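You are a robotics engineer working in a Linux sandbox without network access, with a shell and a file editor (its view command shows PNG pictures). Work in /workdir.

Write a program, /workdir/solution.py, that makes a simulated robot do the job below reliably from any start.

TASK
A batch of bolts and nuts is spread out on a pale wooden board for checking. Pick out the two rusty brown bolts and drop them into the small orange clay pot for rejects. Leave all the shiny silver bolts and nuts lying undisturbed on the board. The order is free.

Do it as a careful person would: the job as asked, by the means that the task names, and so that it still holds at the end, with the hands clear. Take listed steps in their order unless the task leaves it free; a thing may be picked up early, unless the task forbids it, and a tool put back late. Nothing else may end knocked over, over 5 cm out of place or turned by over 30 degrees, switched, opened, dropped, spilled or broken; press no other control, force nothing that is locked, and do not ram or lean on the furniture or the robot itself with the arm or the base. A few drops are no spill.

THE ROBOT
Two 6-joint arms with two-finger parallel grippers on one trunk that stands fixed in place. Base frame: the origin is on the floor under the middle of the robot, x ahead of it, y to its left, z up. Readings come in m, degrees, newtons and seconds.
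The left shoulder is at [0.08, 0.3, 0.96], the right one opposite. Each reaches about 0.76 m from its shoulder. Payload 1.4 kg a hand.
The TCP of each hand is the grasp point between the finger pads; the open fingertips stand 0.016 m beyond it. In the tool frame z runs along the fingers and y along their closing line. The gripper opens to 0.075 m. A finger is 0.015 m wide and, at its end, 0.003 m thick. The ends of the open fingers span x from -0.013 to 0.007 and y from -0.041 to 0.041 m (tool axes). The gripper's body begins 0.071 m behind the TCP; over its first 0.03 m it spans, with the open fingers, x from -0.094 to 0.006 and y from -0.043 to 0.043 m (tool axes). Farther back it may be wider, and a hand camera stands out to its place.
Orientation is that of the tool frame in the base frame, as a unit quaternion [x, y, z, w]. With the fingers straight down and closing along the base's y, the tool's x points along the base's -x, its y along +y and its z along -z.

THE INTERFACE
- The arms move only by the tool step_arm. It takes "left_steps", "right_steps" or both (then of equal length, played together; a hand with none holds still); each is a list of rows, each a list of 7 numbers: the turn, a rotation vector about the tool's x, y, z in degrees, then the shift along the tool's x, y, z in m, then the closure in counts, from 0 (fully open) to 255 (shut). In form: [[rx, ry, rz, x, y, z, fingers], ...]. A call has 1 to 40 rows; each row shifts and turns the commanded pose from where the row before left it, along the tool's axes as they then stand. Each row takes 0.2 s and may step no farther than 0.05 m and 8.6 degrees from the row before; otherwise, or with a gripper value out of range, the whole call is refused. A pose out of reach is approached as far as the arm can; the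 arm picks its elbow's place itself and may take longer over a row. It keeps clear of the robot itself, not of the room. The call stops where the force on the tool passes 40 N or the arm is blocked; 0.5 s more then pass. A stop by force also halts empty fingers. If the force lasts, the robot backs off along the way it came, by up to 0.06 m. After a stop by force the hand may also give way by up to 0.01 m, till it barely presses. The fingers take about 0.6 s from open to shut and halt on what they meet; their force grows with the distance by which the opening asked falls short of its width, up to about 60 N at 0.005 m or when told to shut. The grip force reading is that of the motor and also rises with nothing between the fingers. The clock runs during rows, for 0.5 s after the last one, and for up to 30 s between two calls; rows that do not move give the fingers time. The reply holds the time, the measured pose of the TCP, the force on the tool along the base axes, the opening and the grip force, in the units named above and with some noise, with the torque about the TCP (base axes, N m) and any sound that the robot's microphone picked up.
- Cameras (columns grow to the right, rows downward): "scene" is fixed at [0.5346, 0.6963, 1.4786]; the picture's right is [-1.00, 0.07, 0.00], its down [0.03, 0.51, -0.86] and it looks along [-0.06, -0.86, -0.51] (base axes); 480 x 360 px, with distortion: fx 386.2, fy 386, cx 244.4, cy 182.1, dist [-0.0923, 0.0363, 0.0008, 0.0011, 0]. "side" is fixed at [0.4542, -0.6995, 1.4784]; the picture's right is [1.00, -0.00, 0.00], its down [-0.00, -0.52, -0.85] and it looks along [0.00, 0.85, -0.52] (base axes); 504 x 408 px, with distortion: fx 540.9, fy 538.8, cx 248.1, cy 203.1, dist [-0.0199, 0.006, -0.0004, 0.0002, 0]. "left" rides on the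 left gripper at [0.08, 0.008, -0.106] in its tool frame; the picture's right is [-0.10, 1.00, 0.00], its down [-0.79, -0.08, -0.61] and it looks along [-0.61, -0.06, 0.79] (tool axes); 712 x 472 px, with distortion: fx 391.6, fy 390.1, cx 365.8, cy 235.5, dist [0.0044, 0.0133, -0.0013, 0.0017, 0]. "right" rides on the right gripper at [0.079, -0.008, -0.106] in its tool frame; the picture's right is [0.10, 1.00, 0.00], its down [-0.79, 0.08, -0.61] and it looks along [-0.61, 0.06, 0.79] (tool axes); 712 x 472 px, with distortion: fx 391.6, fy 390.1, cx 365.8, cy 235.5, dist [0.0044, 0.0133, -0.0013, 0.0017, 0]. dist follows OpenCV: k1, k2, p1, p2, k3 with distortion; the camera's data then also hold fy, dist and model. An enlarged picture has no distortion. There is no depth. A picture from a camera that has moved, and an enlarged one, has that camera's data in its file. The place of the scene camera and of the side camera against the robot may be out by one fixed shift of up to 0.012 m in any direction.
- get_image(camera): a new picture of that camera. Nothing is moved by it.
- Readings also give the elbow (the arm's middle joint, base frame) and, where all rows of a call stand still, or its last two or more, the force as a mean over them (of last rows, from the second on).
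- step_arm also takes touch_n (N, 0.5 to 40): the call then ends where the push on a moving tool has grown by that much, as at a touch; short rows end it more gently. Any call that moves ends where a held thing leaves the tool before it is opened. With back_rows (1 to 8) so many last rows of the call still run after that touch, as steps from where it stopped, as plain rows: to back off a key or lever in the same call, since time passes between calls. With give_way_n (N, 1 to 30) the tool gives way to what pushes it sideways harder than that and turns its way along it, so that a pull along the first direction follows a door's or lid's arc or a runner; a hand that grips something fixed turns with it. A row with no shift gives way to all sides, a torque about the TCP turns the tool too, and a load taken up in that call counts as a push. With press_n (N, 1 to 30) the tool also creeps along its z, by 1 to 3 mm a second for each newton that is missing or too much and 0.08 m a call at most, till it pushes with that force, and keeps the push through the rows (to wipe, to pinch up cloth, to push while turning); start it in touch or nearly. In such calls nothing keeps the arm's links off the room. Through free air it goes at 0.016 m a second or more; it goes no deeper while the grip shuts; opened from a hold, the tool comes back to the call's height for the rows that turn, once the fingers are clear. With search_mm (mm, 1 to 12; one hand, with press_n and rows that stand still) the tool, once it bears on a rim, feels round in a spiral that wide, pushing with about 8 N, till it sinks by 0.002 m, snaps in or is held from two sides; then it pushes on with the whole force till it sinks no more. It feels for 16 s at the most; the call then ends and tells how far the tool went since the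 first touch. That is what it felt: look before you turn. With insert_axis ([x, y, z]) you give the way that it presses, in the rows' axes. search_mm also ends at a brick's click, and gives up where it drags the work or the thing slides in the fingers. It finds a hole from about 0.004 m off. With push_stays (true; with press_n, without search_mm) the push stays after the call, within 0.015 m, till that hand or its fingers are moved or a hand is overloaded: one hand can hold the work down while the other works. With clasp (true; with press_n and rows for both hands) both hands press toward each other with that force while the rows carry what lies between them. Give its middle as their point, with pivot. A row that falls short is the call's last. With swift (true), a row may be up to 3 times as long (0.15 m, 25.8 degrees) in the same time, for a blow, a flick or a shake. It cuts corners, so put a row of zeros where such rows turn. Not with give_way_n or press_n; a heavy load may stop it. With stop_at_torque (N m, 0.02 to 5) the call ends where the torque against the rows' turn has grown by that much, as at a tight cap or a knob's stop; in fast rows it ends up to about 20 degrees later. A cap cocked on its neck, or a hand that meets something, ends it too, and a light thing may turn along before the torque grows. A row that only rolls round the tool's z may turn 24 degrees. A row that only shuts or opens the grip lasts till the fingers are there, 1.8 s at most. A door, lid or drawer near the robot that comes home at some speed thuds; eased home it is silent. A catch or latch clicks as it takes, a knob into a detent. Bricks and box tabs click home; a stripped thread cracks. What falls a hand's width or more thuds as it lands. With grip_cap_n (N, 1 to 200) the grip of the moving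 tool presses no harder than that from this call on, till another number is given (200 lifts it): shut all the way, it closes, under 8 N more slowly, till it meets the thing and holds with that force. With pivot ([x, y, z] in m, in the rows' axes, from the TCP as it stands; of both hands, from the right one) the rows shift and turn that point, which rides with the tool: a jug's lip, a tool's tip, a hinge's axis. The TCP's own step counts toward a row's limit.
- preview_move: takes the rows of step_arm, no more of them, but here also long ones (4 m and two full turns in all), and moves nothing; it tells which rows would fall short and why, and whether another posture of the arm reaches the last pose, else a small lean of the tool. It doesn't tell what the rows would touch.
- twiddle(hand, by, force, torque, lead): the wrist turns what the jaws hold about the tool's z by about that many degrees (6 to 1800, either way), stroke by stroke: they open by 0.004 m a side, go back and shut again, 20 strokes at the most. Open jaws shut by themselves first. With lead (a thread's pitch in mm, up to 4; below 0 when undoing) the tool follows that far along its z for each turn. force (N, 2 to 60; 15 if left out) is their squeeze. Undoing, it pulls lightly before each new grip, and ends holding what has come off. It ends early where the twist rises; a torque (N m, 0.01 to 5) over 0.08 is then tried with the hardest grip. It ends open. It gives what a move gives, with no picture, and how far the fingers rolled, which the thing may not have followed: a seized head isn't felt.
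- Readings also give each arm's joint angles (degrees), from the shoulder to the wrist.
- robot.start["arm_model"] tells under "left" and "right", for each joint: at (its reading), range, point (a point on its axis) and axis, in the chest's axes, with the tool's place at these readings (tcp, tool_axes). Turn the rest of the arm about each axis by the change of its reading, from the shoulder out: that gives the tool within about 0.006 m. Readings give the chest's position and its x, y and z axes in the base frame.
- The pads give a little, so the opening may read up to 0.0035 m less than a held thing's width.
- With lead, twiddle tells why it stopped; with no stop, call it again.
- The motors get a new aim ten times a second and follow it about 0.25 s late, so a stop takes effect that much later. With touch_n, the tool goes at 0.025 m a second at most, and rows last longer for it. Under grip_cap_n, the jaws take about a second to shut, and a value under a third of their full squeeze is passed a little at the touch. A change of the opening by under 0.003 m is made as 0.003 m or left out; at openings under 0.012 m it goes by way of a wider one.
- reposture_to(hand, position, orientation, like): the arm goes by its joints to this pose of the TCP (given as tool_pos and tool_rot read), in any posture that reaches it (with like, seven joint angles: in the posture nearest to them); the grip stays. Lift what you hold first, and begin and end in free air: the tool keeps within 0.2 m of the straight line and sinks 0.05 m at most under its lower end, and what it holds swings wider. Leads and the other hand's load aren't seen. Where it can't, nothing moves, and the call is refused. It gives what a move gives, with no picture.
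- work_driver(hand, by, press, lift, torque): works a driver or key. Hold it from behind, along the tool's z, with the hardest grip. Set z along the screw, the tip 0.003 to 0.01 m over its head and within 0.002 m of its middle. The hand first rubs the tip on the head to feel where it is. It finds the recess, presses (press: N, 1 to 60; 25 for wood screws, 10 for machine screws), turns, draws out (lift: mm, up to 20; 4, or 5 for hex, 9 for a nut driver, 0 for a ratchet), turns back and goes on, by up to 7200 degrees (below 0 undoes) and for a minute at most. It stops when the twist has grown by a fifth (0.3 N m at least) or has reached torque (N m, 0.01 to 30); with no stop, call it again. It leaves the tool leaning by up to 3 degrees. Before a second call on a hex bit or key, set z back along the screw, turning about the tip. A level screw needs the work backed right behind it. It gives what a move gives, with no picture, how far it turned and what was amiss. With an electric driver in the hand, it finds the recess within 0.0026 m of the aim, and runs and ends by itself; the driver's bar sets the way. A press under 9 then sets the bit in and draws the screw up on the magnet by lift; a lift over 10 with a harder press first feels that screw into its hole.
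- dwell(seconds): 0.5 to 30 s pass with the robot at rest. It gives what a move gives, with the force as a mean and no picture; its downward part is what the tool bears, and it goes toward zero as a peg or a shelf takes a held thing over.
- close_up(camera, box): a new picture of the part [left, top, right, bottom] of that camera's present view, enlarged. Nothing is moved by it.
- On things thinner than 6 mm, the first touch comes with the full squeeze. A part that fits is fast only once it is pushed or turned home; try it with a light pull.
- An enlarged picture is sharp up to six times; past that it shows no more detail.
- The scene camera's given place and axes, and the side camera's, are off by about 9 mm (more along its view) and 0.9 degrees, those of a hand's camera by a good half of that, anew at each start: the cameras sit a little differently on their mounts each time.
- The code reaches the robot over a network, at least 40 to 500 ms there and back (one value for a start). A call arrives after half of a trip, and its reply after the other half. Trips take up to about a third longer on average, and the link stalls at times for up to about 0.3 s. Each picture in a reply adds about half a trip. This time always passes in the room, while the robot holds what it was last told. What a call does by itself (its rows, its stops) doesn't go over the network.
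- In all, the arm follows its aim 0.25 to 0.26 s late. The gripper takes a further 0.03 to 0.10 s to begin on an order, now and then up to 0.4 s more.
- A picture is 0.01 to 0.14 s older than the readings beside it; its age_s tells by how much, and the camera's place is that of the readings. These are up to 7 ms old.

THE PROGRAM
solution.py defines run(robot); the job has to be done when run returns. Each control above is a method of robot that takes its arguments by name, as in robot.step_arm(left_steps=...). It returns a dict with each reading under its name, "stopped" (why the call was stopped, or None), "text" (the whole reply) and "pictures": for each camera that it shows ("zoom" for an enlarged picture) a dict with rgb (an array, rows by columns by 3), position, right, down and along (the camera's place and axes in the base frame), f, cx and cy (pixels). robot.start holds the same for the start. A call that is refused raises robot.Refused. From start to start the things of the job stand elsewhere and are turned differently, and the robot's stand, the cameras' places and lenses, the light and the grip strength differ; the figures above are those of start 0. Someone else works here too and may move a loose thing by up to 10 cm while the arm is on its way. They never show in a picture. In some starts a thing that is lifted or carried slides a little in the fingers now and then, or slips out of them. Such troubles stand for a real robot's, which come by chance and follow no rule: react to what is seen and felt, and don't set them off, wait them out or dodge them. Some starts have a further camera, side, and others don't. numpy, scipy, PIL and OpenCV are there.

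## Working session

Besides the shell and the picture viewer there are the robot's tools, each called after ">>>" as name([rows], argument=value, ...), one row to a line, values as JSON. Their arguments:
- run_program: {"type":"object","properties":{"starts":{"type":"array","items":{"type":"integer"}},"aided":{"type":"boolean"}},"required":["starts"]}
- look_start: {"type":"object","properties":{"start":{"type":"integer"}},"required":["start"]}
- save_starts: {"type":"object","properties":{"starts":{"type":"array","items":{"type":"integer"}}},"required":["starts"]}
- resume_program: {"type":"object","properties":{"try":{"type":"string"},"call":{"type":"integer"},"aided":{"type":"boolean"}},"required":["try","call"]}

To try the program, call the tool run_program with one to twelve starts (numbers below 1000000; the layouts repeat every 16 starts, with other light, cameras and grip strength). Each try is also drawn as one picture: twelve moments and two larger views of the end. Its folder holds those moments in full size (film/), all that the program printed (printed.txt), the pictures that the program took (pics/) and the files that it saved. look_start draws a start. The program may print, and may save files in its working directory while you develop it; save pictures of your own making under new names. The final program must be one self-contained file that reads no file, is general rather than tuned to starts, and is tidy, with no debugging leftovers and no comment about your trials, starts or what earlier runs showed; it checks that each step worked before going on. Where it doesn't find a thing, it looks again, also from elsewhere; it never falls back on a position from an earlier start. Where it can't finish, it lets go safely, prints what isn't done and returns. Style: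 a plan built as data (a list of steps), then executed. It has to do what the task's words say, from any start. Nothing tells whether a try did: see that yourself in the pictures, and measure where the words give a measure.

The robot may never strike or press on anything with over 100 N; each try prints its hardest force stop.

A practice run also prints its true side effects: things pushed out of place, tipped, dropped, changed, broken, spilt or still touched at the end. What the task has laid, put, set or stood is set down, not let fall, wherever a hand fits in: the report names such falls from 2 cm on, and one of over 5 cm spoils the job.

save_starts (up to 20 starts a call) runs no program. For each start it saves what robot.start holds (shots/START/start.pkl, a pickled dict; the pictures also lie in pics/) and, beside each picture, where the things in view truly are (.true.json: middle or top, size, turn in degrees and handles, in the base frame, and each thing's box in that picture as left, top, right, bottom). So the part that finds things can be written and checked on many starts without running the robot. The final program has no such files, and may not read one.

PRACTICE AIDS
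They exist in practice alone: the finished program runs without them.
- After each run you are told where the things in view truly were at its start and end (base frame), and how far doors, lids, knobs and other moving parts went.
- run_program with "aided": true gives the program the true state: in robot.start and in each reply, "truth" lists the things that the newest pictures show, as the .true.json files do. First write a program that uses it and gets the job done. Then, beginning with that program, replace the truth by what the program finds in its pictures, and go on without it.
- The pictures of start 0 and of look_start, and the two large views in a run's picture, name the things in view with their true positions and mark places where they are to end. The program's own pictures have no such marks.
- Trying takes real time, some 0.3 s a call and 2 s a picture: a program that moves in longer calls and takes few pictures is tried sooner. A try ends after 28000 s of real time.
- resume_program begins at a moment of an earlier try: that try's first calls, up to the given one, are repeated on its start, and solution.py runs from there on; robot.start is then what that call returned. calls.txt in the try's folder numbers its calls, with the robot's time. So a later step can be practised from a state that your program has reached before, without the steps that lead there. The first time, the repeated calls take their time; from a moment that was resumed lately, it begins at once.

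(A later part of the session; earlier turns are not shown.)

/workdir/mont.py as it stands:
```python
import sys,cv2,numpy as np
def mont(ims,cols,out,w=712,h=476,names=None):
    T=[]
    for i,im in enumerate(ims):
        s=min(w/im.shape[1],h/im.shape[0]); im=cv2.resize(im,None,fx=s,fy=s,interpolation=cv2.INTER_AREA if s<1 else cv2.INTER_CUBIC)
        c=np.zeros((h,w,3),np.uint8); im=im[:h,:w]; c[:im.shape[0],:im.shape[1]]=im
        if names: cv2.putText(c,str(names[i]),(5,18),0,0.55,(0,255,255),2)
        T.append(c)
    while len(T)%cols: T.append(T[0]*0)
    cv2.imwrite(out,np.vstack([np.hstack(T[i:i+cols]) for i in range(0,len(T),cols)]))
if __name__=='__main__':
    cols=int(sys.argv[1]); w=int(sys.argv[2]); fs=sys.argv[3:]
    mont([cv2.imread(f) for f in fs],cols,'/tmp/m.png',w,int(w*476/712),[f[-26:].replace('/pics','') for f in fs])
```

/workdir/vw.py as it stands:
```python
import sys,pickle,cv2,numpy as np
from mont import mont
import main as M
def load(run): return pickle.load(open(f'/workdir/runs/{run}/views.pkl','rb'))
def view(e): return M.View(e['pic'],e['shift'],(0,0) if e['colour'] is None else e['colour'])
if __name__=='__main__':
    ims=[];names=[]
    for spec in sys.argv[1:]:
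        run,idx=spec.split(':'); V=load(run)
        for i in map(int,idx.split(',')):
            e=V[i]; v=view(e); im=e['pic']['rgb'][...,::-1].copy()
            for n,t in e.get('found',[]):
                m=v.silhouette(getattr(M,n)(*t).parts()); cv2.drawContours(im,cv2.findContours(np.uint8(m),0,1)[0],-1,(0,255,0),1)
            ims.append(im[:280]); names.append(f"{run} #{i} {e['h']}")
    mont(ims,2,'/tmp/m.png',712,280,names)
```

>>> run_program(starts=[1000,2001,3004,4010,5012,20003])

```text
start 1000: the program ran to its end; ended at 322 s after 207 calls; force stops 0; side effects: none; picture: runs/017_start1000/film.png
truly, at the start (base frame, m): scrap bolt middle [0.553, 0.14, 0.906], turned 0.0 degrees; clay pot middle [0.569, -0.208, 0.921], turned 103.0 degrees; scrap bolt middle [0.583, 0.06, 0.906], turned 0.0 degrees; hex bolt middle [0.547, 0.1, 0.905], turned 0.0 degrees; hex bolt middle [0.536, 0.18, 0.904], turned 0.0 degrees; hex bolt middle [0.58, 0.03, 0.905], turned -1.0 degrees; hex bolt middle [0.588, 0.117, 0.903], turned 0.0 degrees; hex bolt middle [0.589, 0.189, 0.903], turned 0.0 degrees; hex bolt middle [0.533, 0.019, 0.904], turned -3.0 degrees; hex nut middle [0.593, 0.14, 0.904], turned 0.0 degrees; hex nut middle [0.5, 0.06, 0.905], turned 0.0 degrees; sign board middle [0.543, 0.1, 0.889], turned 90.0 degrees; wood block middle [0.775, 0.3, 0.925], turned -85.0 degrees; screw board middle [0.6, -0.65, 0.918], turned -90.0 degrees; battery pack middle [0.83, -0.25, 0.911], turned 8.0 degrees
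truly, at the end (base frame, m): scrap bolt middle [0.572, -0.21, 0.911], turned 23.0 degrees; clay pot middle [0.569, -0.208, 0.921], turned 103.0 degrees; scrap bolt middle [0.567, -0.188, 0.919], turned 126.0 degrees; hex bolt middle [0.547, 0.1, 0.905], turned 0.0 degrees; hex bolt middle [0.536, 0.18, 0.904], turned 0.0 degrees; hex bolt middle [0.579, 0.031, 0.905], turned -3.0 degrees; hex bolt middle [0.59, 0.117, 0.903], turned 0.0 degrees; hex bolt middle [0.591, 0.189, 0.903], turned 0.0 degrees; hex bolt middle [0.533, 0.019, 0.904], turned -3.0 degrees; hex nut middle [0.593, 0.14, 0.904], turned 0.0 degrees; hex nut middle [0.5, 0.06, 0.905], turned 0.0 degrees; sign board middle [0.543, 0.1, 0.889], turned 90.0 degrees; wood block middle [0.775, 0.3, 0.925], turned -85.0 degrees; cordless drill chuck middle [0.768, -0.046, 1.107], turned to 0.0 degrees (shut 0.0, open 360.0)
truly, parts that move: deck screw slides from 0 (shut) to 27 (open) mm: 0 at the start, 0 to 0 on the way, 0 at the end; cordless drill chuck turns from 0 (shut) to 360 (open) degrees: 0 at the start, 0 to 0 on the way, 0 at the end; cordless drill trigger slides from 0 (shut) to 8 (open) mm: -0 at the start, -0 to -0 on the way, -0 at the end
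approach_pot: the bolt slipped out
grip: the fingers did not close on the bolt
approach_pot: the bolt slipped out
grip: the fingers did not close on the bolt
grip: the fingers did not close on the bolt
Done: the rusty bolts are in the pot.

start 2001: the program ran to its end; ended at 381 s after 229 calls; force stops 0; side effects: none; picture: runs/017_start2001/film.png
truly, at the start (base frame, m): scrap bolt middle [0.6, 0.0, 0.906], turned 0.0 degrees; clay pot middle [0.56, -0.275, 0.921], turned 94.0 degrees; scrap bolt middle [0.63, -0.08, 0.906], turned 0.0 degrees; hex bolt middle [0.594, -0.04, 0.905], turned 0.0 degrees; hex bolt middle [0.583, 0.04, 0.904], turned 0.0 degrees; hex bolt middle [0.627, -0.11, 0.905], turned -1.0 degrees; hex bolt middle [0.635, -0.023, 0.903], turned 0.0 degrees; hex bolt middle [0.636, 0.049, 0.903], turned 0.0 degrees; hex bolt middle [0.58, -0.121, 0.904], turned -3.0 degrees; hex nut middle [0.64, 0.0, 0.904], turned 0.0 degrees; hex nut middle [0.547, -0.08, 0.905], turned 0.0 degrees; sign board middle [0.59, -0.04, 0.889], turned 90.0 degrees; wood block middle [0.775, 0.2, 0.925], turned -85.0 degrees; yellow sponge middle [0.8, 0.425, 0.9]; deck screw middle [0.6, -0.67, 0.981], slid to 0.0 (shut 0.0, open 0.027); battery pack middle [0.83, -0.35, 0.911], turned 8.0 degrees
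truly, at the end (base frame, m): scrap bolt middle [0.552, -0.276, 0.906], turned 124.0 degrees; clay pot middle [0.557, -0.277, 0.921], turned 93.0 degrees; scrap bolt middle [0.799, -0.224, 0.887], turned 135.0 degrees; hex bolt middle [0.594, -0.04, 0.905], turned 0.0 degrees; hex bolt middle [0.583, 0.04, 0.904], turned 0.0 degrees; hex bolt middle [0.627, -0.11, 0.905], turned -1.0 degrees; hex bolt middle [0.636, -0.026, 0.904], turned 6.0 degrees; hex bolt middle [0.637, 0.049, 0.903], turned 0.0 degrees; hex bolt middle [0.58, -0.121, 0.904], turned -3.0 degrees; hex nut middle [0.648, -0.001, 0.904], turned 1.0 degrees; hex nut middle [0.547, -0.08, 0.905], turned 0.0 degrees; cordless drill chuck middle [0.768, -0.146, 1.107], turned to 0.0 degrees (shut 0.0, open 360.0); cordless drill trigger middle [0.843, -0.174, 1.056], slid to -0.0 (shut 0.0, open 0.008); cordless drill middle [0.858, -0.179, 1.04], turned -110.0 degrees; battery pack middle [0.86, -0.18, 0.911], turned -110.0 degrees; battery pack middle [0.83, -0.35, 0.911], turned 8.0 degrees
truly, parts that move: deck screw slides from 0 (shut) to 27 (open) mm: 0 at the start, 0 to 0 on the way, 0 at the end; cordless drill chuck turns from 0 (shut) to 360 (open) degrees: 0 at the start, 0 to 0 on the way, 0 at the end; cordless drill trigger slides from 0 (shut) to 8 (open) mm: -0 at the start, -0 to -0 on the way, -0 at the end
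approach_pot: the bolt slipped out
inspect_bolt: the right hand cannot take the bolt
line_up: the bolt is not where it was
inspect_bolt: the right hand cannot take the bolt
inspect_bolt: the right hand cannot take the bolt
hover: the bolt is not where it was
hover: the bolt is not where it was
line_up: the bolt is not where it was
hover: the bolt is not where it was
approach_pot: the bolt slipped out
inspect_bolt: no rusty bolt lies there
Not done: gave up with 1 of 2 rusty bolts in the pot.

start 3004: the program ran to its end; ended at 247 s after 150 calls; force stops 0; side effects: none; picture: runs/017_start3004/film.png
truly, at the start (base frame, m): scrap bolt middle [0.65, -0.027, 0.906], turned 0.0 degrees; clay pot middle [0.593, -0.349, 0.921], turned -75.0 degrees; scrap bolt middle [0.68, -0.107, 0.906], turned 0.0 degrees; hex bolt middle [0.644, -0.067, 0.905], turned 0.0 degrees; hex bolt middle [0.633, 0.013, 0.904], turned 0.0 degrees; hex bolt middle [0.677, -0.137, 0.905], turned -1.0 degrees; hex bolt middle [0.685, -0.05, 0.903], turned 0.0 degrees; hex bolt middle [0.686, 0.022, 0.903], turned 0.0 degrees; hex bolt middle [0.63, -0.148, 0.904], turned -3.0 degrees; hex nut middle [0.69, -0.027, 0.904], turned 0.0 degrees; hex nut middle [0.597, -0.107, 0.905], turned 0.0 degrees; sign board middle [0.64, -0.067, 0.889], turned 90.0 degrees; deck screw middle [0.65, -0.62, 0.981], slid to 0.0 (shut 0.0, open 0.027); wood block middle [0.825, 0.25, 0.925], turned -85.0 degrees
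truly, at the end (base frame, m): scrap bolt middle [0.595, -0.349, 0.907], turned -18.0 degrees; clay pot middle [0.593, -0.348, 0.921], turned -76.0 degrees; scrap bolt middle [0.596, -0.365, 0.918], turned -136.0 degrees; hex bolt middle [0.644, -0.067, 0.905], turned 0.0 degrees; hex bolt middle [0.633, 0.013, 0.904], turned 0.0 degrees; hex bolt middle [0.677, -0.137, 0.905], turned -1.0 degrees; hex bolt middle [0.687, -0.05, 0.903], turned 1.0 degrees; hex bolt middle [0.688, 0.022, 0.903], turned 0.0 degrees; hex bolt middle [0.635, -0.152, 0.904], turned 7.0 degrees; hex nut middle [0.69, -0.027, 0.904], turned 0.0 degrees; hex nut middle [0.594, -0.104, 0.905], turned -3.0 degrees; sign board middle [0.64, -0.067, 0.889], turned 90.0 degrees
truly, parts that move: deck screw slides from 0 (shut) to 27 (open) mm: 0 at the start, 0 to 0 on the way, 0 at the end; cordless drill chuck turns from 0 (shut) to 360 (open) degrees: 0 at the start, 0 to 0 on the way, 0 at the end; cordless drill trigger slides from 0 (shut) to 8 (open) mm: -0 at the start, -0 to -0 on the way, -0 at the end
approach_pot: the bolt slipped out
hover: the bolt is not where it was
approach_pot: the bolt slipped out
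Done: the rusty bolts are in the pot.

start 4010: the program ran to its end; ended at 408 s after 215 calls; force stops 0; side effects: none; picture: runs/017_start4010/film.png
truly, at the start (base frame, m): scrap bolt middle [0.6, 0.327, 0.906], turned 0.0 degrees; clay pot middle [0.621, -0.023, 0.921], turned -105.0 degrees; scrap bolt middle [0.63, 0.247, 0.906], turned 0.0 degrees; hex bolt middle [0.594, 0.287, 0.905], turned 0.0 degrees; hex bolt middle [0.583, 0.367, 0.904], turned 0.0 degrees; hex bolt middle [0.627, 0.217, 0.905], turned -1.0 degrees; hex bolt middle [0.635, 0.304, 0.903], turned 0.0 degrees; hex bolt middle [0.636, 0.376, 0.903], turned 0.0 degrees; hex bolt middle [0.58, 0.206, 0.904], turned -3.0 degrees; hex nut middle [0.64, 0.327, 0.904], turned 0.0 degrees; hex nut middle [0.547, 0.247, 0.905], turned 0.0 degrees; sign board middle [0.59, 0.287, 0.889], turned 90.0 degrees; wood block middle [0.775, 0.3, 0.925], turned -85.0 degrees; screw board middle [0.6, -0.65, 0.918], turned -90.0 degrees; battery pack middle [0.83, -0.25, 0.911], turned 8.0 degrees
truly, at the end (base frame, m): scrap bolt middle [0.632, 0.164, 0.898], turned -84.0 degrees; clay pot middle [0.62, -0.022, 0.921], turned -103.0 degrees; scrap bolt middle [0.62, -0.008, 0.918], turned 71.0 degrees; hex bolt middle [0.594, 0.287, 0.905], turned 0.0 degrees; hex bolt middle [0.583, 0.367, 0.904], turned 0.0 degrees; hex bolt middle [0.627, 0.217, 0.905], turned -1.0 degrees; hex bolt middle [0.636, 0.304, 0.903], turned 0.0 degrees; hex bolt middle [0.637, 0.376, 0.903], turned 0.0 degrees; hex bolt middle [0.58, 0.206, 0.904], turned -3.0 degrees; hex nut middle [0.64, 0.327, 0.904], turned 0.0 degrees; hex nut middle [0.547, 0.247, 0.905], turned 0.0 degrees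; sign board middle [0.59, 0.287, 0.889], turned 90.0 degrees; wood block middle [0.775, 0.3, 0.925], turned -85.0 degrees; wipes tub middle [0.83, 0.2, 0.975], turned -80.0 degrees; deck screw middle [0.6, -0.57, 0.981], slid to 0.0 (shut 0.0, open 0.027); paper towel roll middle [0.81, 0.065, 1.015], turned 0.0 degrees
truly, parts that move: cordless drill chuck turns from 0 (shut) to 360 (open) degrees: 0 at the start, 0 to 0 on the way, 0 at the end; deck screw slides from 0 (shut) to 27 (open) mm: 0 at the start, 0 to 0 on the way, 0 at the end; cordless drill trigger slides from 0 (shut) to 8 (open) mm: -0 at the start, -0 to -0 on the way, -0 at the end
approach_pot: the bolt slipped out
approach_pot: the bolt slipped out
hover: the bolt is not where it was
hover: the bolt is not where it was
hover: the bolt is not where it was
hover: the bolt is not where it was
hover: the bolt is not where it was
hover: the bolt is not where it was
hover: the bolt is not where it was
hover: the bolt is not where it was
hover: the bolt is not where it was
hover: the bolt is not where it was
Not done: gave up with 1 of 2 rusty bolts in the pot.

start 5012: the program ran to its end; ended at 225 s after 152 calls; force stops 0; side effects: none; picture: runs/017_start5012/film.png
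truly, at the start (base frame, m): scrap bolt middle [0.6, -0.007, 0.906], turned 0.0 degrees; clay pot middle [0.615, -0.407, 0.921], turned 107.0 degrees; scrap bolt middle [0.63, -0.087, 0.906], turned 0.0 degrees; hex bolt middle [0.594, -0.047, 0.905], turned 0.0 degrees; hex bolt middle [0.583, 0.033, 0.904], turned 0.0 degrees; hex bolt middle [0.627, -0.117, 0.905], turned -1.0 degrees; hex bolt middle [0.635, -0.03, 0.903], turned 0.0 degrees; hex bolt middle [0.636, 0.042, 0.903], turned 0.0 degrees; hex bolt middle [0.58, -0.128, 0.904], turned -3.0 degrees; hex nut middle [0.64, -0.007, 0.904], turned 0.0 degrees; hex nut middle [0.547, -0.087, 0.905], turned 0.0 degrees; sign board middle [0.59, -0.047, 0.889], turned 90.0 degrees; wood block middle [0.775, 0.2, 0.925], turned -85.0 degrees; yellow sponge middle [0.8, 0.425, 0.9]; battery pack middle [0.83, -0.35, 0.911], turned 8.0 degrees
truly, at the end (base frame, m): scrap bolt middle [0.577, -0.495, 0.906], turned -10.0 degrees; clay pot middle [0.575, -0.49, 0.921], turned 105.0 degrees; scrap bolt middle [0.579, -0.476, 0.918], turned -75.0 degrees; hex bolt middle [0.594, -0.047, 0.905], turned 0.0 degrees; hex bolt middle [0.583, 0.033, 0.904], turned 0.0 degrees; hex bolt middle [0.627, -0.117, 0.905], turned -1.0 degrees; hex bolt middle [0.636, -0.03, 0.903], turned 0.0 degrees; hex bolt middle [0.637, 0.042, 0.903], turned 0.0 degrees; hex bolt middle [0.58, -0.128, 0.904], turned -3.0 degrees; hex nut middle [0.64, -0.007, 0.904], turned 0.0 degrees; hex nut middle [0.547, -0.087, 0.905], turned 0.0 degrees; sign board middle [0.59, -0.047, 0.889], turned 90.0 degrees; cordless drill chuck middle [0.768, -0.146, 1.107], turned to 0.0 degrees (shut 0.0, open 360.0); wood block middle [0.775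, 0.2, 0.925], turned -85.0 degrees
truly, parts that move: cordless drill chuck turns from 0 (shut) to 360 (open) degrees: 0 at the start, 0 to 0 on the way, 0 at the end; cordless drill trigger slides from 0 (shut) to 8 (open) mm: -0 at the start, -0 to -0 on the way, -0 at the end; deck screw slides from 0 (shut) to 27 (open) mm: 0 at the start, 0 to 0 on the way, 0 at the end; cordless drill direction switch turns from -28 (shut) to 28 (open) degrees: -28 at the start, -28 to -28 on the way, -28 at the end
approach_pot: the bolt slipped out
approach_pot: the bolt slipped out
Done: the rusty bolts are in the pot.

start 20003: the program ran to its end; ended at 288 s after 170 calls; force stops 0; side effects: my hex bolt was pushed out of place; picture: runs/017_start20003/film.png
truly, at the start (base frame, m): scrap bolt middle [0.65, 0.152, 0.906], turned 0.0 degrees; clay pot middle [0.69, -0.092, 0.921], turned -25.0 degrees; scrap bolt middle [0.68, 0.072, 0.906], turned 0.0 degrees; hex bolt middle [0.644, 0.112, 0.905], turned 0.0 degrees; hex bolt middle [0.633, 0.192, 0.904], turned 0.0 degrees; hex bolt middle [0.677, 0.042, 0.905], turned -1.0 degrees; hex bolt middle [0.685, 0.129, 0.903], turned 0.0 degrees; hex bolt middle [0.686, 0.201, 0.903], turned 0.0 degrees; hex bolt middle [0.63, 0.031, 0.904], turned -3.0 degrees; hex nut middle [0.69, 0.152, 0.904], turned 0.0 degrees; hex nut middle [0.597, 0.072, 0.905], turned 0.0 degrees; sign board middle [0.64, 0.112, 0.889], turned 90.0 degrees; deck screw middle [0.65, -0.62, 0.981], slid to 0.0 (shut 0.0, open 0.027); wood block middle [0.825, 0.25, 0.925], turned -85.0 degrees
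truly, at the end (base frame, m): scrap bolt middle [0.694, -0.092, 0.907], turned -36.0 degrees; clay pot middle [0.691, -0.093, 0.921], turned -25.0 degrees; scrap bolt middle [0.673, 0.014, 0.909], turned -99.0 degrees; hex bolt middle [0.644, 0.112, 0.905], turned 0.0 degrees; hex bolt middle [0.633, 0.192, 0.904], turned 0.0 degrees; hex bolt middle [0.676, 0.038, 0.905], turned 0.0 degrees; hex bolt middle [0.686, 0.129, 0.903], turned 0.0 degrees; hex bolt middle [0.687, 0.201, 0.903], turned 0.0 degrees; hex bolt middle [0.629, 0.027, 0.904], turned -4.0 degrees; hex nut middle [0.69, 0.152, 0.904], turned 0.0 degrees; hex nut middle [0.597, 0.072, 0.905], turned 0.0 degrees; sign board middle [0.64, 0.112, 0.889], turned 90.0 degrees; cordless drill chuck middle [0.818, -0.096, 1.107], turned to 0.0 degrees (shut 0.0, open 360.0); paper towel roll middle [0.86, 0.015, 1.015], turned 0.0 degrees; cordless drill trigger middle [0.893, -0.124, 1.056], slid to -0.0 (shut 0.0, open 0.008); cordless drill middle [0.908, -0.129, 1.04], turned -110.0 degrees
truly, parts that move: deck screw slides from 0 (shut) to 27 (open) mm: 0 at the start, 0 to 0 on the way, 0 at the end; cordless drill chuck turns from 0 (shut) to 360 (open) degrees: 0 at the start, 0 to 0 on the way, 0 at the end; cordless drill trigger slides from 0 (shut) to 8 (open) mm: -0 at the start, -0 to -0 on the way, -0 at the end
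approach_pot: the bolt slipped out
inspect_bolt: the right hand cannot take the bolt
inspect_bolt: no rusty bolt lies there
inspect_bolt: the right hand cannot take the bolt
inspect_bolt: no rusty bolt lies there
hover: the bolt is not where it was
inspect_bolt: no rusty bolt lies there
inspect_bolt: no rusty bolt lies there
hover: the bolt is not where it was
inspect_bolt: no rusty bolt lies there
inspect_bolt: no rusty bolt lies there
inspect_bolt: no rusty bolt lies there
Not done: gave up with 1 of 2 rusty bolts in the pot.
```

```bash
cd /workdir && grep -E "^STEP|INJECT|find_pot  Pot|SETBACK|look #" runs/017_start5012/log.txt | awk '/look #/{l=$2" "$3;next} /STEP/{s=$2;next} {print s,l,$0}' | cut -c1-110; echo; grep -E "INJECT|follow_bolt|find_bolts|choose_grasp|look #" runs/017_start4010/log.txt | awk '/look #/{l=$2" "$3;next} {print l,$0}' | sed -n 30,52p | cut -c1-150
```

```text
survey #5 right       find_pot  Pot[609.2, -408.3, 948.6] lean 2.0 0.7
approach_pot #9 right INJECT [597.9, -284.9, 952.0]
approach_pot #9 right SETBACK the bolt slipped out
survey #10 right       find_pot  Pot[609.2, -408.1, 948.9] lean 1.9 0.5
inspect_bolt #12 right       find_pot  Pot[572.6, -488.0, 952.9] lean 1.7 0.1
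approach_pot #16 right       find_pot  Pot[575.7, -492.6, 956.4] lean 1.5 -1.1
centre_over_pot #17 right       find_pot  Pot[580.7, -492.8, 961.4] lean 2.3 0.8
survey #21 left       find_pot  Pot[605.9, -511.0, 997.6] lean -2.4 -5.1
approach_pot #25 right INJECT [620.1, -289.5, 1016.1]
approach_pot #25 right SETBACK the bolt slipped out
survey #29 left       find_pot  Pot[605.7, -511.1, 997.6] lean -2.2 -5.1
approach_pot #35 right       find_pot  Pot[579.3, -490.6, 959.6] lean 1.6 -0.2
centre_over_pot #36 right       find_pot  Pot[581.7, -489.7, 961.6] lean 2.5 0.0
survey #40 left       find_pot  Pot[606.1, -510.9, 997.6] lean -2.1 -5.3
survey #41 right       find_pot  Pot[575.8, -494.4, 954.5] lean 1.5 -0.2

#23 left       follow_bolt  Bolt[576.0, 327.6, 902.3] yaw-1.0 dr7.0 roll-1 L53
#24 left       follow_bolt  Bolt[576.3, 328.5, 902.3] yaw-1.0 dr7.1 roll-1 L53
#24 left INJECT [626.8, 187.4, 952.0]
#25 left       find_bolts  Bolt[645.6, 183.8, 875.2] yaw-118.9 dr1.9 roll-3 L53
#26 right       find_bolts  Bolt[638.8, 193.2, 878.9] yaw-97.9 dr8.8 roll27 L66; Bolt[1581.3, 268.3, 927.4] yaw-30.7 dr4.4 roll21 L62
#26 right       choose_grasp left Grasp[632.8, 158.7, 868.7] heading=51.1 tilt=44 opening=0.0275 lead=-0.0092 cost=4.18
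#26 right       choose_grasp left Grasp[636.3, 171.0, 875.1] heading=-87.9 tilt=30 opening=0.0275 lead=-0.000807 cost=5.83
#26 right       choose_grasp right None
#26 right       choose_grasp right None
#27 left       find_bolts  Bolt[649.6, 186.3, 885.9] yaw-120.7 dr2.7 roll3 L54
#27 left       choose_grasp left Grasp[636.0, 161.9, 881.6] heading=59.3 tilt=30 opening=0.025 lead=-0.00918 cost=4.4
#28 left       follow_bolt  Bolt[638.3, 198.7, 893.9] yaw-98.5 dr8.2 roll-10 L62
#29 left       find_bolts  Bolt[645.1, 186.8, 875.8] yaw-118.1 dr2.0 roll-4 L54
#30 right       find_bolts  Bolt[638.7, 192.7, 878.6] yaw-98.1 dr8.7 roll24 L66; Bolt[1460.4, 217.8, 950.0] yaw-27.2 dr3.8 roll20 L62
#30 right       choose_grasp left Grasp[632.6, 161.6, 869.3] heading=51.9 tilt=44 opening=0.0275 lead=-0.00905 cost=4.98
#30 right       choose_grasp left Grasp[636.1, 170.4, 874.8] heading=-88.1 tilt=30 opening=0.0275 lead=-0.000723 cost=5.83
#30 right       choose_grasp right None
#30 right       choose_grasp right None
#31 left       find_bolts  Bolt[649.9, 187.4, 885.9] yaw-120.4 dr2.9 roll3 L54
#31 left       choose_grasp left Grasp[635.8, 163.2, 876.0] heading=27.6 tilt=44 opening=0.033 lead=-0.00767 cost=5.11
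#32 left       follow_bolt  Bolt[646.2, 199.7, 895.7] yaw-105.1 dr11.5 roll5 L62
#33 left       find_bolts  Bolt[649.6, 186.3, 872.6] yaw-118.0 dr2.2 roll-5 L55
#34 right       find_bolts  Bolt[639.1, 193.1, 878.9] yaw-98.3 dr8.4 roll25 L66; Bolt[1477.5, 173.9, 953.3] yaw111.1 dr4.8 roll39 L54
```

```bash
cd /workdir && awk '/look #10/,/look #13/' runs/017_start5012/log.txt | cut -c1-170; python3 vw.py 017_start5012:10,12 017_start4010:27,28 017_start20003:10,12 017_start2001:12,15 && grep -E "INJECT|follow_bolt|find_bolts|SETBACK|look #" runs/017_start2001/log.txt | awk '/look #/{l=$2" "$3;next} {print l,$0}' | sed -n 7,50p | cut -c1-140 | grep -vE "^#[0-9]+ left +find_bolts"
```

```text
    look #10 right
      find_pot  Pot[609.2, -408.1, 948.9] lean 1.9 0.5
      find_bolts  Bolt[588.7, -308.9, 887.6] yaw-25.6 dr3.7 roll34 L61; Bolt[587.0, 0.9, 905.9] yaw-2.2 dr6.2 roll2 L57
    move l t60.3 goal [431.8, 221.0, 1080.0] tilt 28 err [-1.7, 2.5, -0.0] w 0.075 F [-3.3, 1.7, -3.3] q [65.8, 74.1]  
    look #11 left
      find_pot  None
      find_bolts  Bolt[598.5, -12.5, 927.0] yaw-1.2 dr2.6 roll-3 L60
      choose_grasp left Grasp[619.0, -0.3, 896.0] heading=-2.23 tilt=50 opening=0.025 lead=0.012 cost=2.21
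      choose_grasp left Grasp[635.0, -13.3, 917.1] heading=-1.24 tilt=56 opening=0.025 lead=0.0156 cost=4.08
      choose_grasp right Grasp[608.9, -318.6, 877.7] heading=-25.6 tilt=30 opening=0.025 lead=0.00103 cost=0
      choose_grasp right Grasp[619.0, -0.3, 896.0] heading=-2.23 tilt=50 opening=0.025 lead=0.012 cost=2.21
      choose_grasp right Grasp[633.4, -13.3, 917.1] heading=-1.24 tilt=54 opening=0.025 lead=0.0139 cost=3.46
STEP go_to_viewpoint [-30, 0.38, 1.08, 28]
    move l t64.7 goal [389.2, 490.0, 1080.0] tilt 28 err [0.7, -2.3, 1.8] w 0.075 F [-2.6, -2.2, -3.9] q [64.7, 74.5]  
STEP inspect_bolt []
    move r t67.1 goal [536.4, -319.0, 972.7] tilt 28 err [-2.6, 0.4, 0.2] w 0.075 F [-5.4, 0.9, -1.4] q [67.3, 55.8]  
    look #12 right
      find_pot  Pot[572.6, -488.0, 952.9] lean 1.7 0.1
      find_bolts  Bolt[597.6, -313.4, 889.7] yaw-26.5 dr3.2 roll30 L61
      choose_grasp right Grasp[617.7, -323.4, 879.8] heading=-26.5 tilt=30 opening=0.025 lead=0.000988 cost=0
STEP hover []
    move r t69.6 goal [587.7, -322.1, 969.8] tilt 30 err [1.2, -3.9, 1.9] w 0.0254 F [-7.1, -1.6, -2.8] q [40.8, 65.6]  
    move r t71.4 goal [611.4, -320.3, 924.8] tilt 30 err [-2.3, -3.5, 1.0] w 0.0254 F [-7.3, 0.0, -1.3] q [40.5, 60.9]  
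    look #13 right
#9 right INJECT [589.6, -159.4, 956.2]
#9 right SETBACK the bolt slipped out
#10 right       find_bolts  Bolt[599.6, -218.2, 901.2] yaw42.1 dr4.0 roll38 L66; Bolt[592.2, 7.8, 908.4] yaw0.2 dr4.8 roll-1 L58
#12 right       find_bolts  Bolt[600.2, -216.5, 895.2] yaw41.5 dr4.1 roll27 L67; Bolt[584.8, 6.6, 908.9] yaw1.8 dr5.4 roll50 L60
#12 right SETBACK the right hand cannot take the bolt
#13 right       find_bolts  Bolt[602.5, -215.6, 897.9] yaw42.6 dr3.4 roll34 L66; Bolt[589.7, 8.6, 908.9] yaw0.7 dr4.8 roll2 L59
#15 right       find_bolts  Bolt[600.4, -213.8, 893.7] yaw41.8 dr3.5 roll30 L67; Bolt[582.2, 8.7, 910.2] yaw1.5 dr5.1 roll-7 L59
#16 right       follow_bolt  Bolt[606.2, -205.1, 881.5] yaw43.3 dr4.7 roll48 L68
#17 right       follow_bolt  None
#17 right SETBACK the bolt is not where it was
#18 right       find_bolts  Bolt[605.3, -218.0, 896.8] yaw42.1 dr3.9 roll32 L67; Bolt[592.7, 7.7, 907.7] yaw0.5 dr4.8 roll0 L59
#21 left       follow_bolt  Bolt[576.1, -2.4, 911.6] yaw-0.1 dr3.7 roll1 L56
#22 left       follow_bolt  Bolt[575.5, -2.6, 911.9] yaw0.1 dr3.4 roll1 L56
#23 left       follow_bolt  Bolt[574.9, -2.9, 912.4] yaw-1.2 dr4.1 roll2 L56
#29 right       find_bolts  Bolt[600.6, -216.2, 900.3] yaw43.0 dr3.7 roll37 L65; Bolt[601.3, 4.1, 907.8] yaw0.2 dr5.0 roll-2 L58
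#30 right       find_bolts  Bolt[601.3, -216.9, 894.7] yaw41.8 dr4.2 roll27 L68; Bolt[596.5, 2.8, 907.6] yaw1.6 dr5.2 roll-1 L60
#30 right SETBACK the right hand cannot take the bolt
#31 right       find_bolts  Bolt[600.1, -216.5, 900.4] yaw42.9 dr3.7 roll38 L65; Bolt[600.5, 3.3, 908.2] yaw-0.1 dr4.8 roll-1 L58
#33 right       find_bolts  Bolt[601.0, -216.7, 894.6] yaw42.0 dr3.8 roll27 L67; Bolt[595.8, 2.6, 907.9] yaw1.9 dr5.3 roll-2 L60
#33 right SETBACK the right hand cannot take the bolt
#34 right       find_bolts  Bolt[600.9, -216.6, 900.0] yaw42.9 dr3.8 roll38 L65; Bolt[601.1, 3.3, 907.8] yaw0.4 dr5.0 roll-2 L58
#36 right       find_bolts  Bolt[588.8, 5.0, 913.3] yaw0.2 dr4.7 roll3 L58
#37 right       follow_bolt  Bolt[584.3, 2.5, 916.3] yaw-1.2 dr4.0 roll2 L56
#38 right       follow_bolt  Bolt[583.2, 2.1, 916.9] yaw-1.4 dr3.5 roll2 L55
#39 right       follow_bolt  Bolt[582.7, 1.4, 917.1] yaw-1.2 dr3.4 roll2 L55
#42 right       find_bolts  Bolt[605.3, -215.2, 895.7] yaw42.5 dr3.7 roll30 L66
#44 right       find_bolts  Bolt[600.7, -215.9, 893.9] yaw42.1 dr3.5 roll30 L67
#45 right       follow_bolt  None
#45 right SETBACK the bolt is not where it was
#46 right       find_bolts  Bolt[604.1, -217.6, 896.8] yaw42.1 dr3.8 roll30 L67
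#48 right       find_bolts  Bolt[600.6, -216.2, 893.7] yaw42.0 dr3.4 roll30 L67
#49 right       follow_bolt  None
#49 right SETBACK the bolt is not where it was
#50 right       find_bolts  Bolt[600.3, -218.5, 900.9] yaw42.3 dr4.0 roll-21 L66
```

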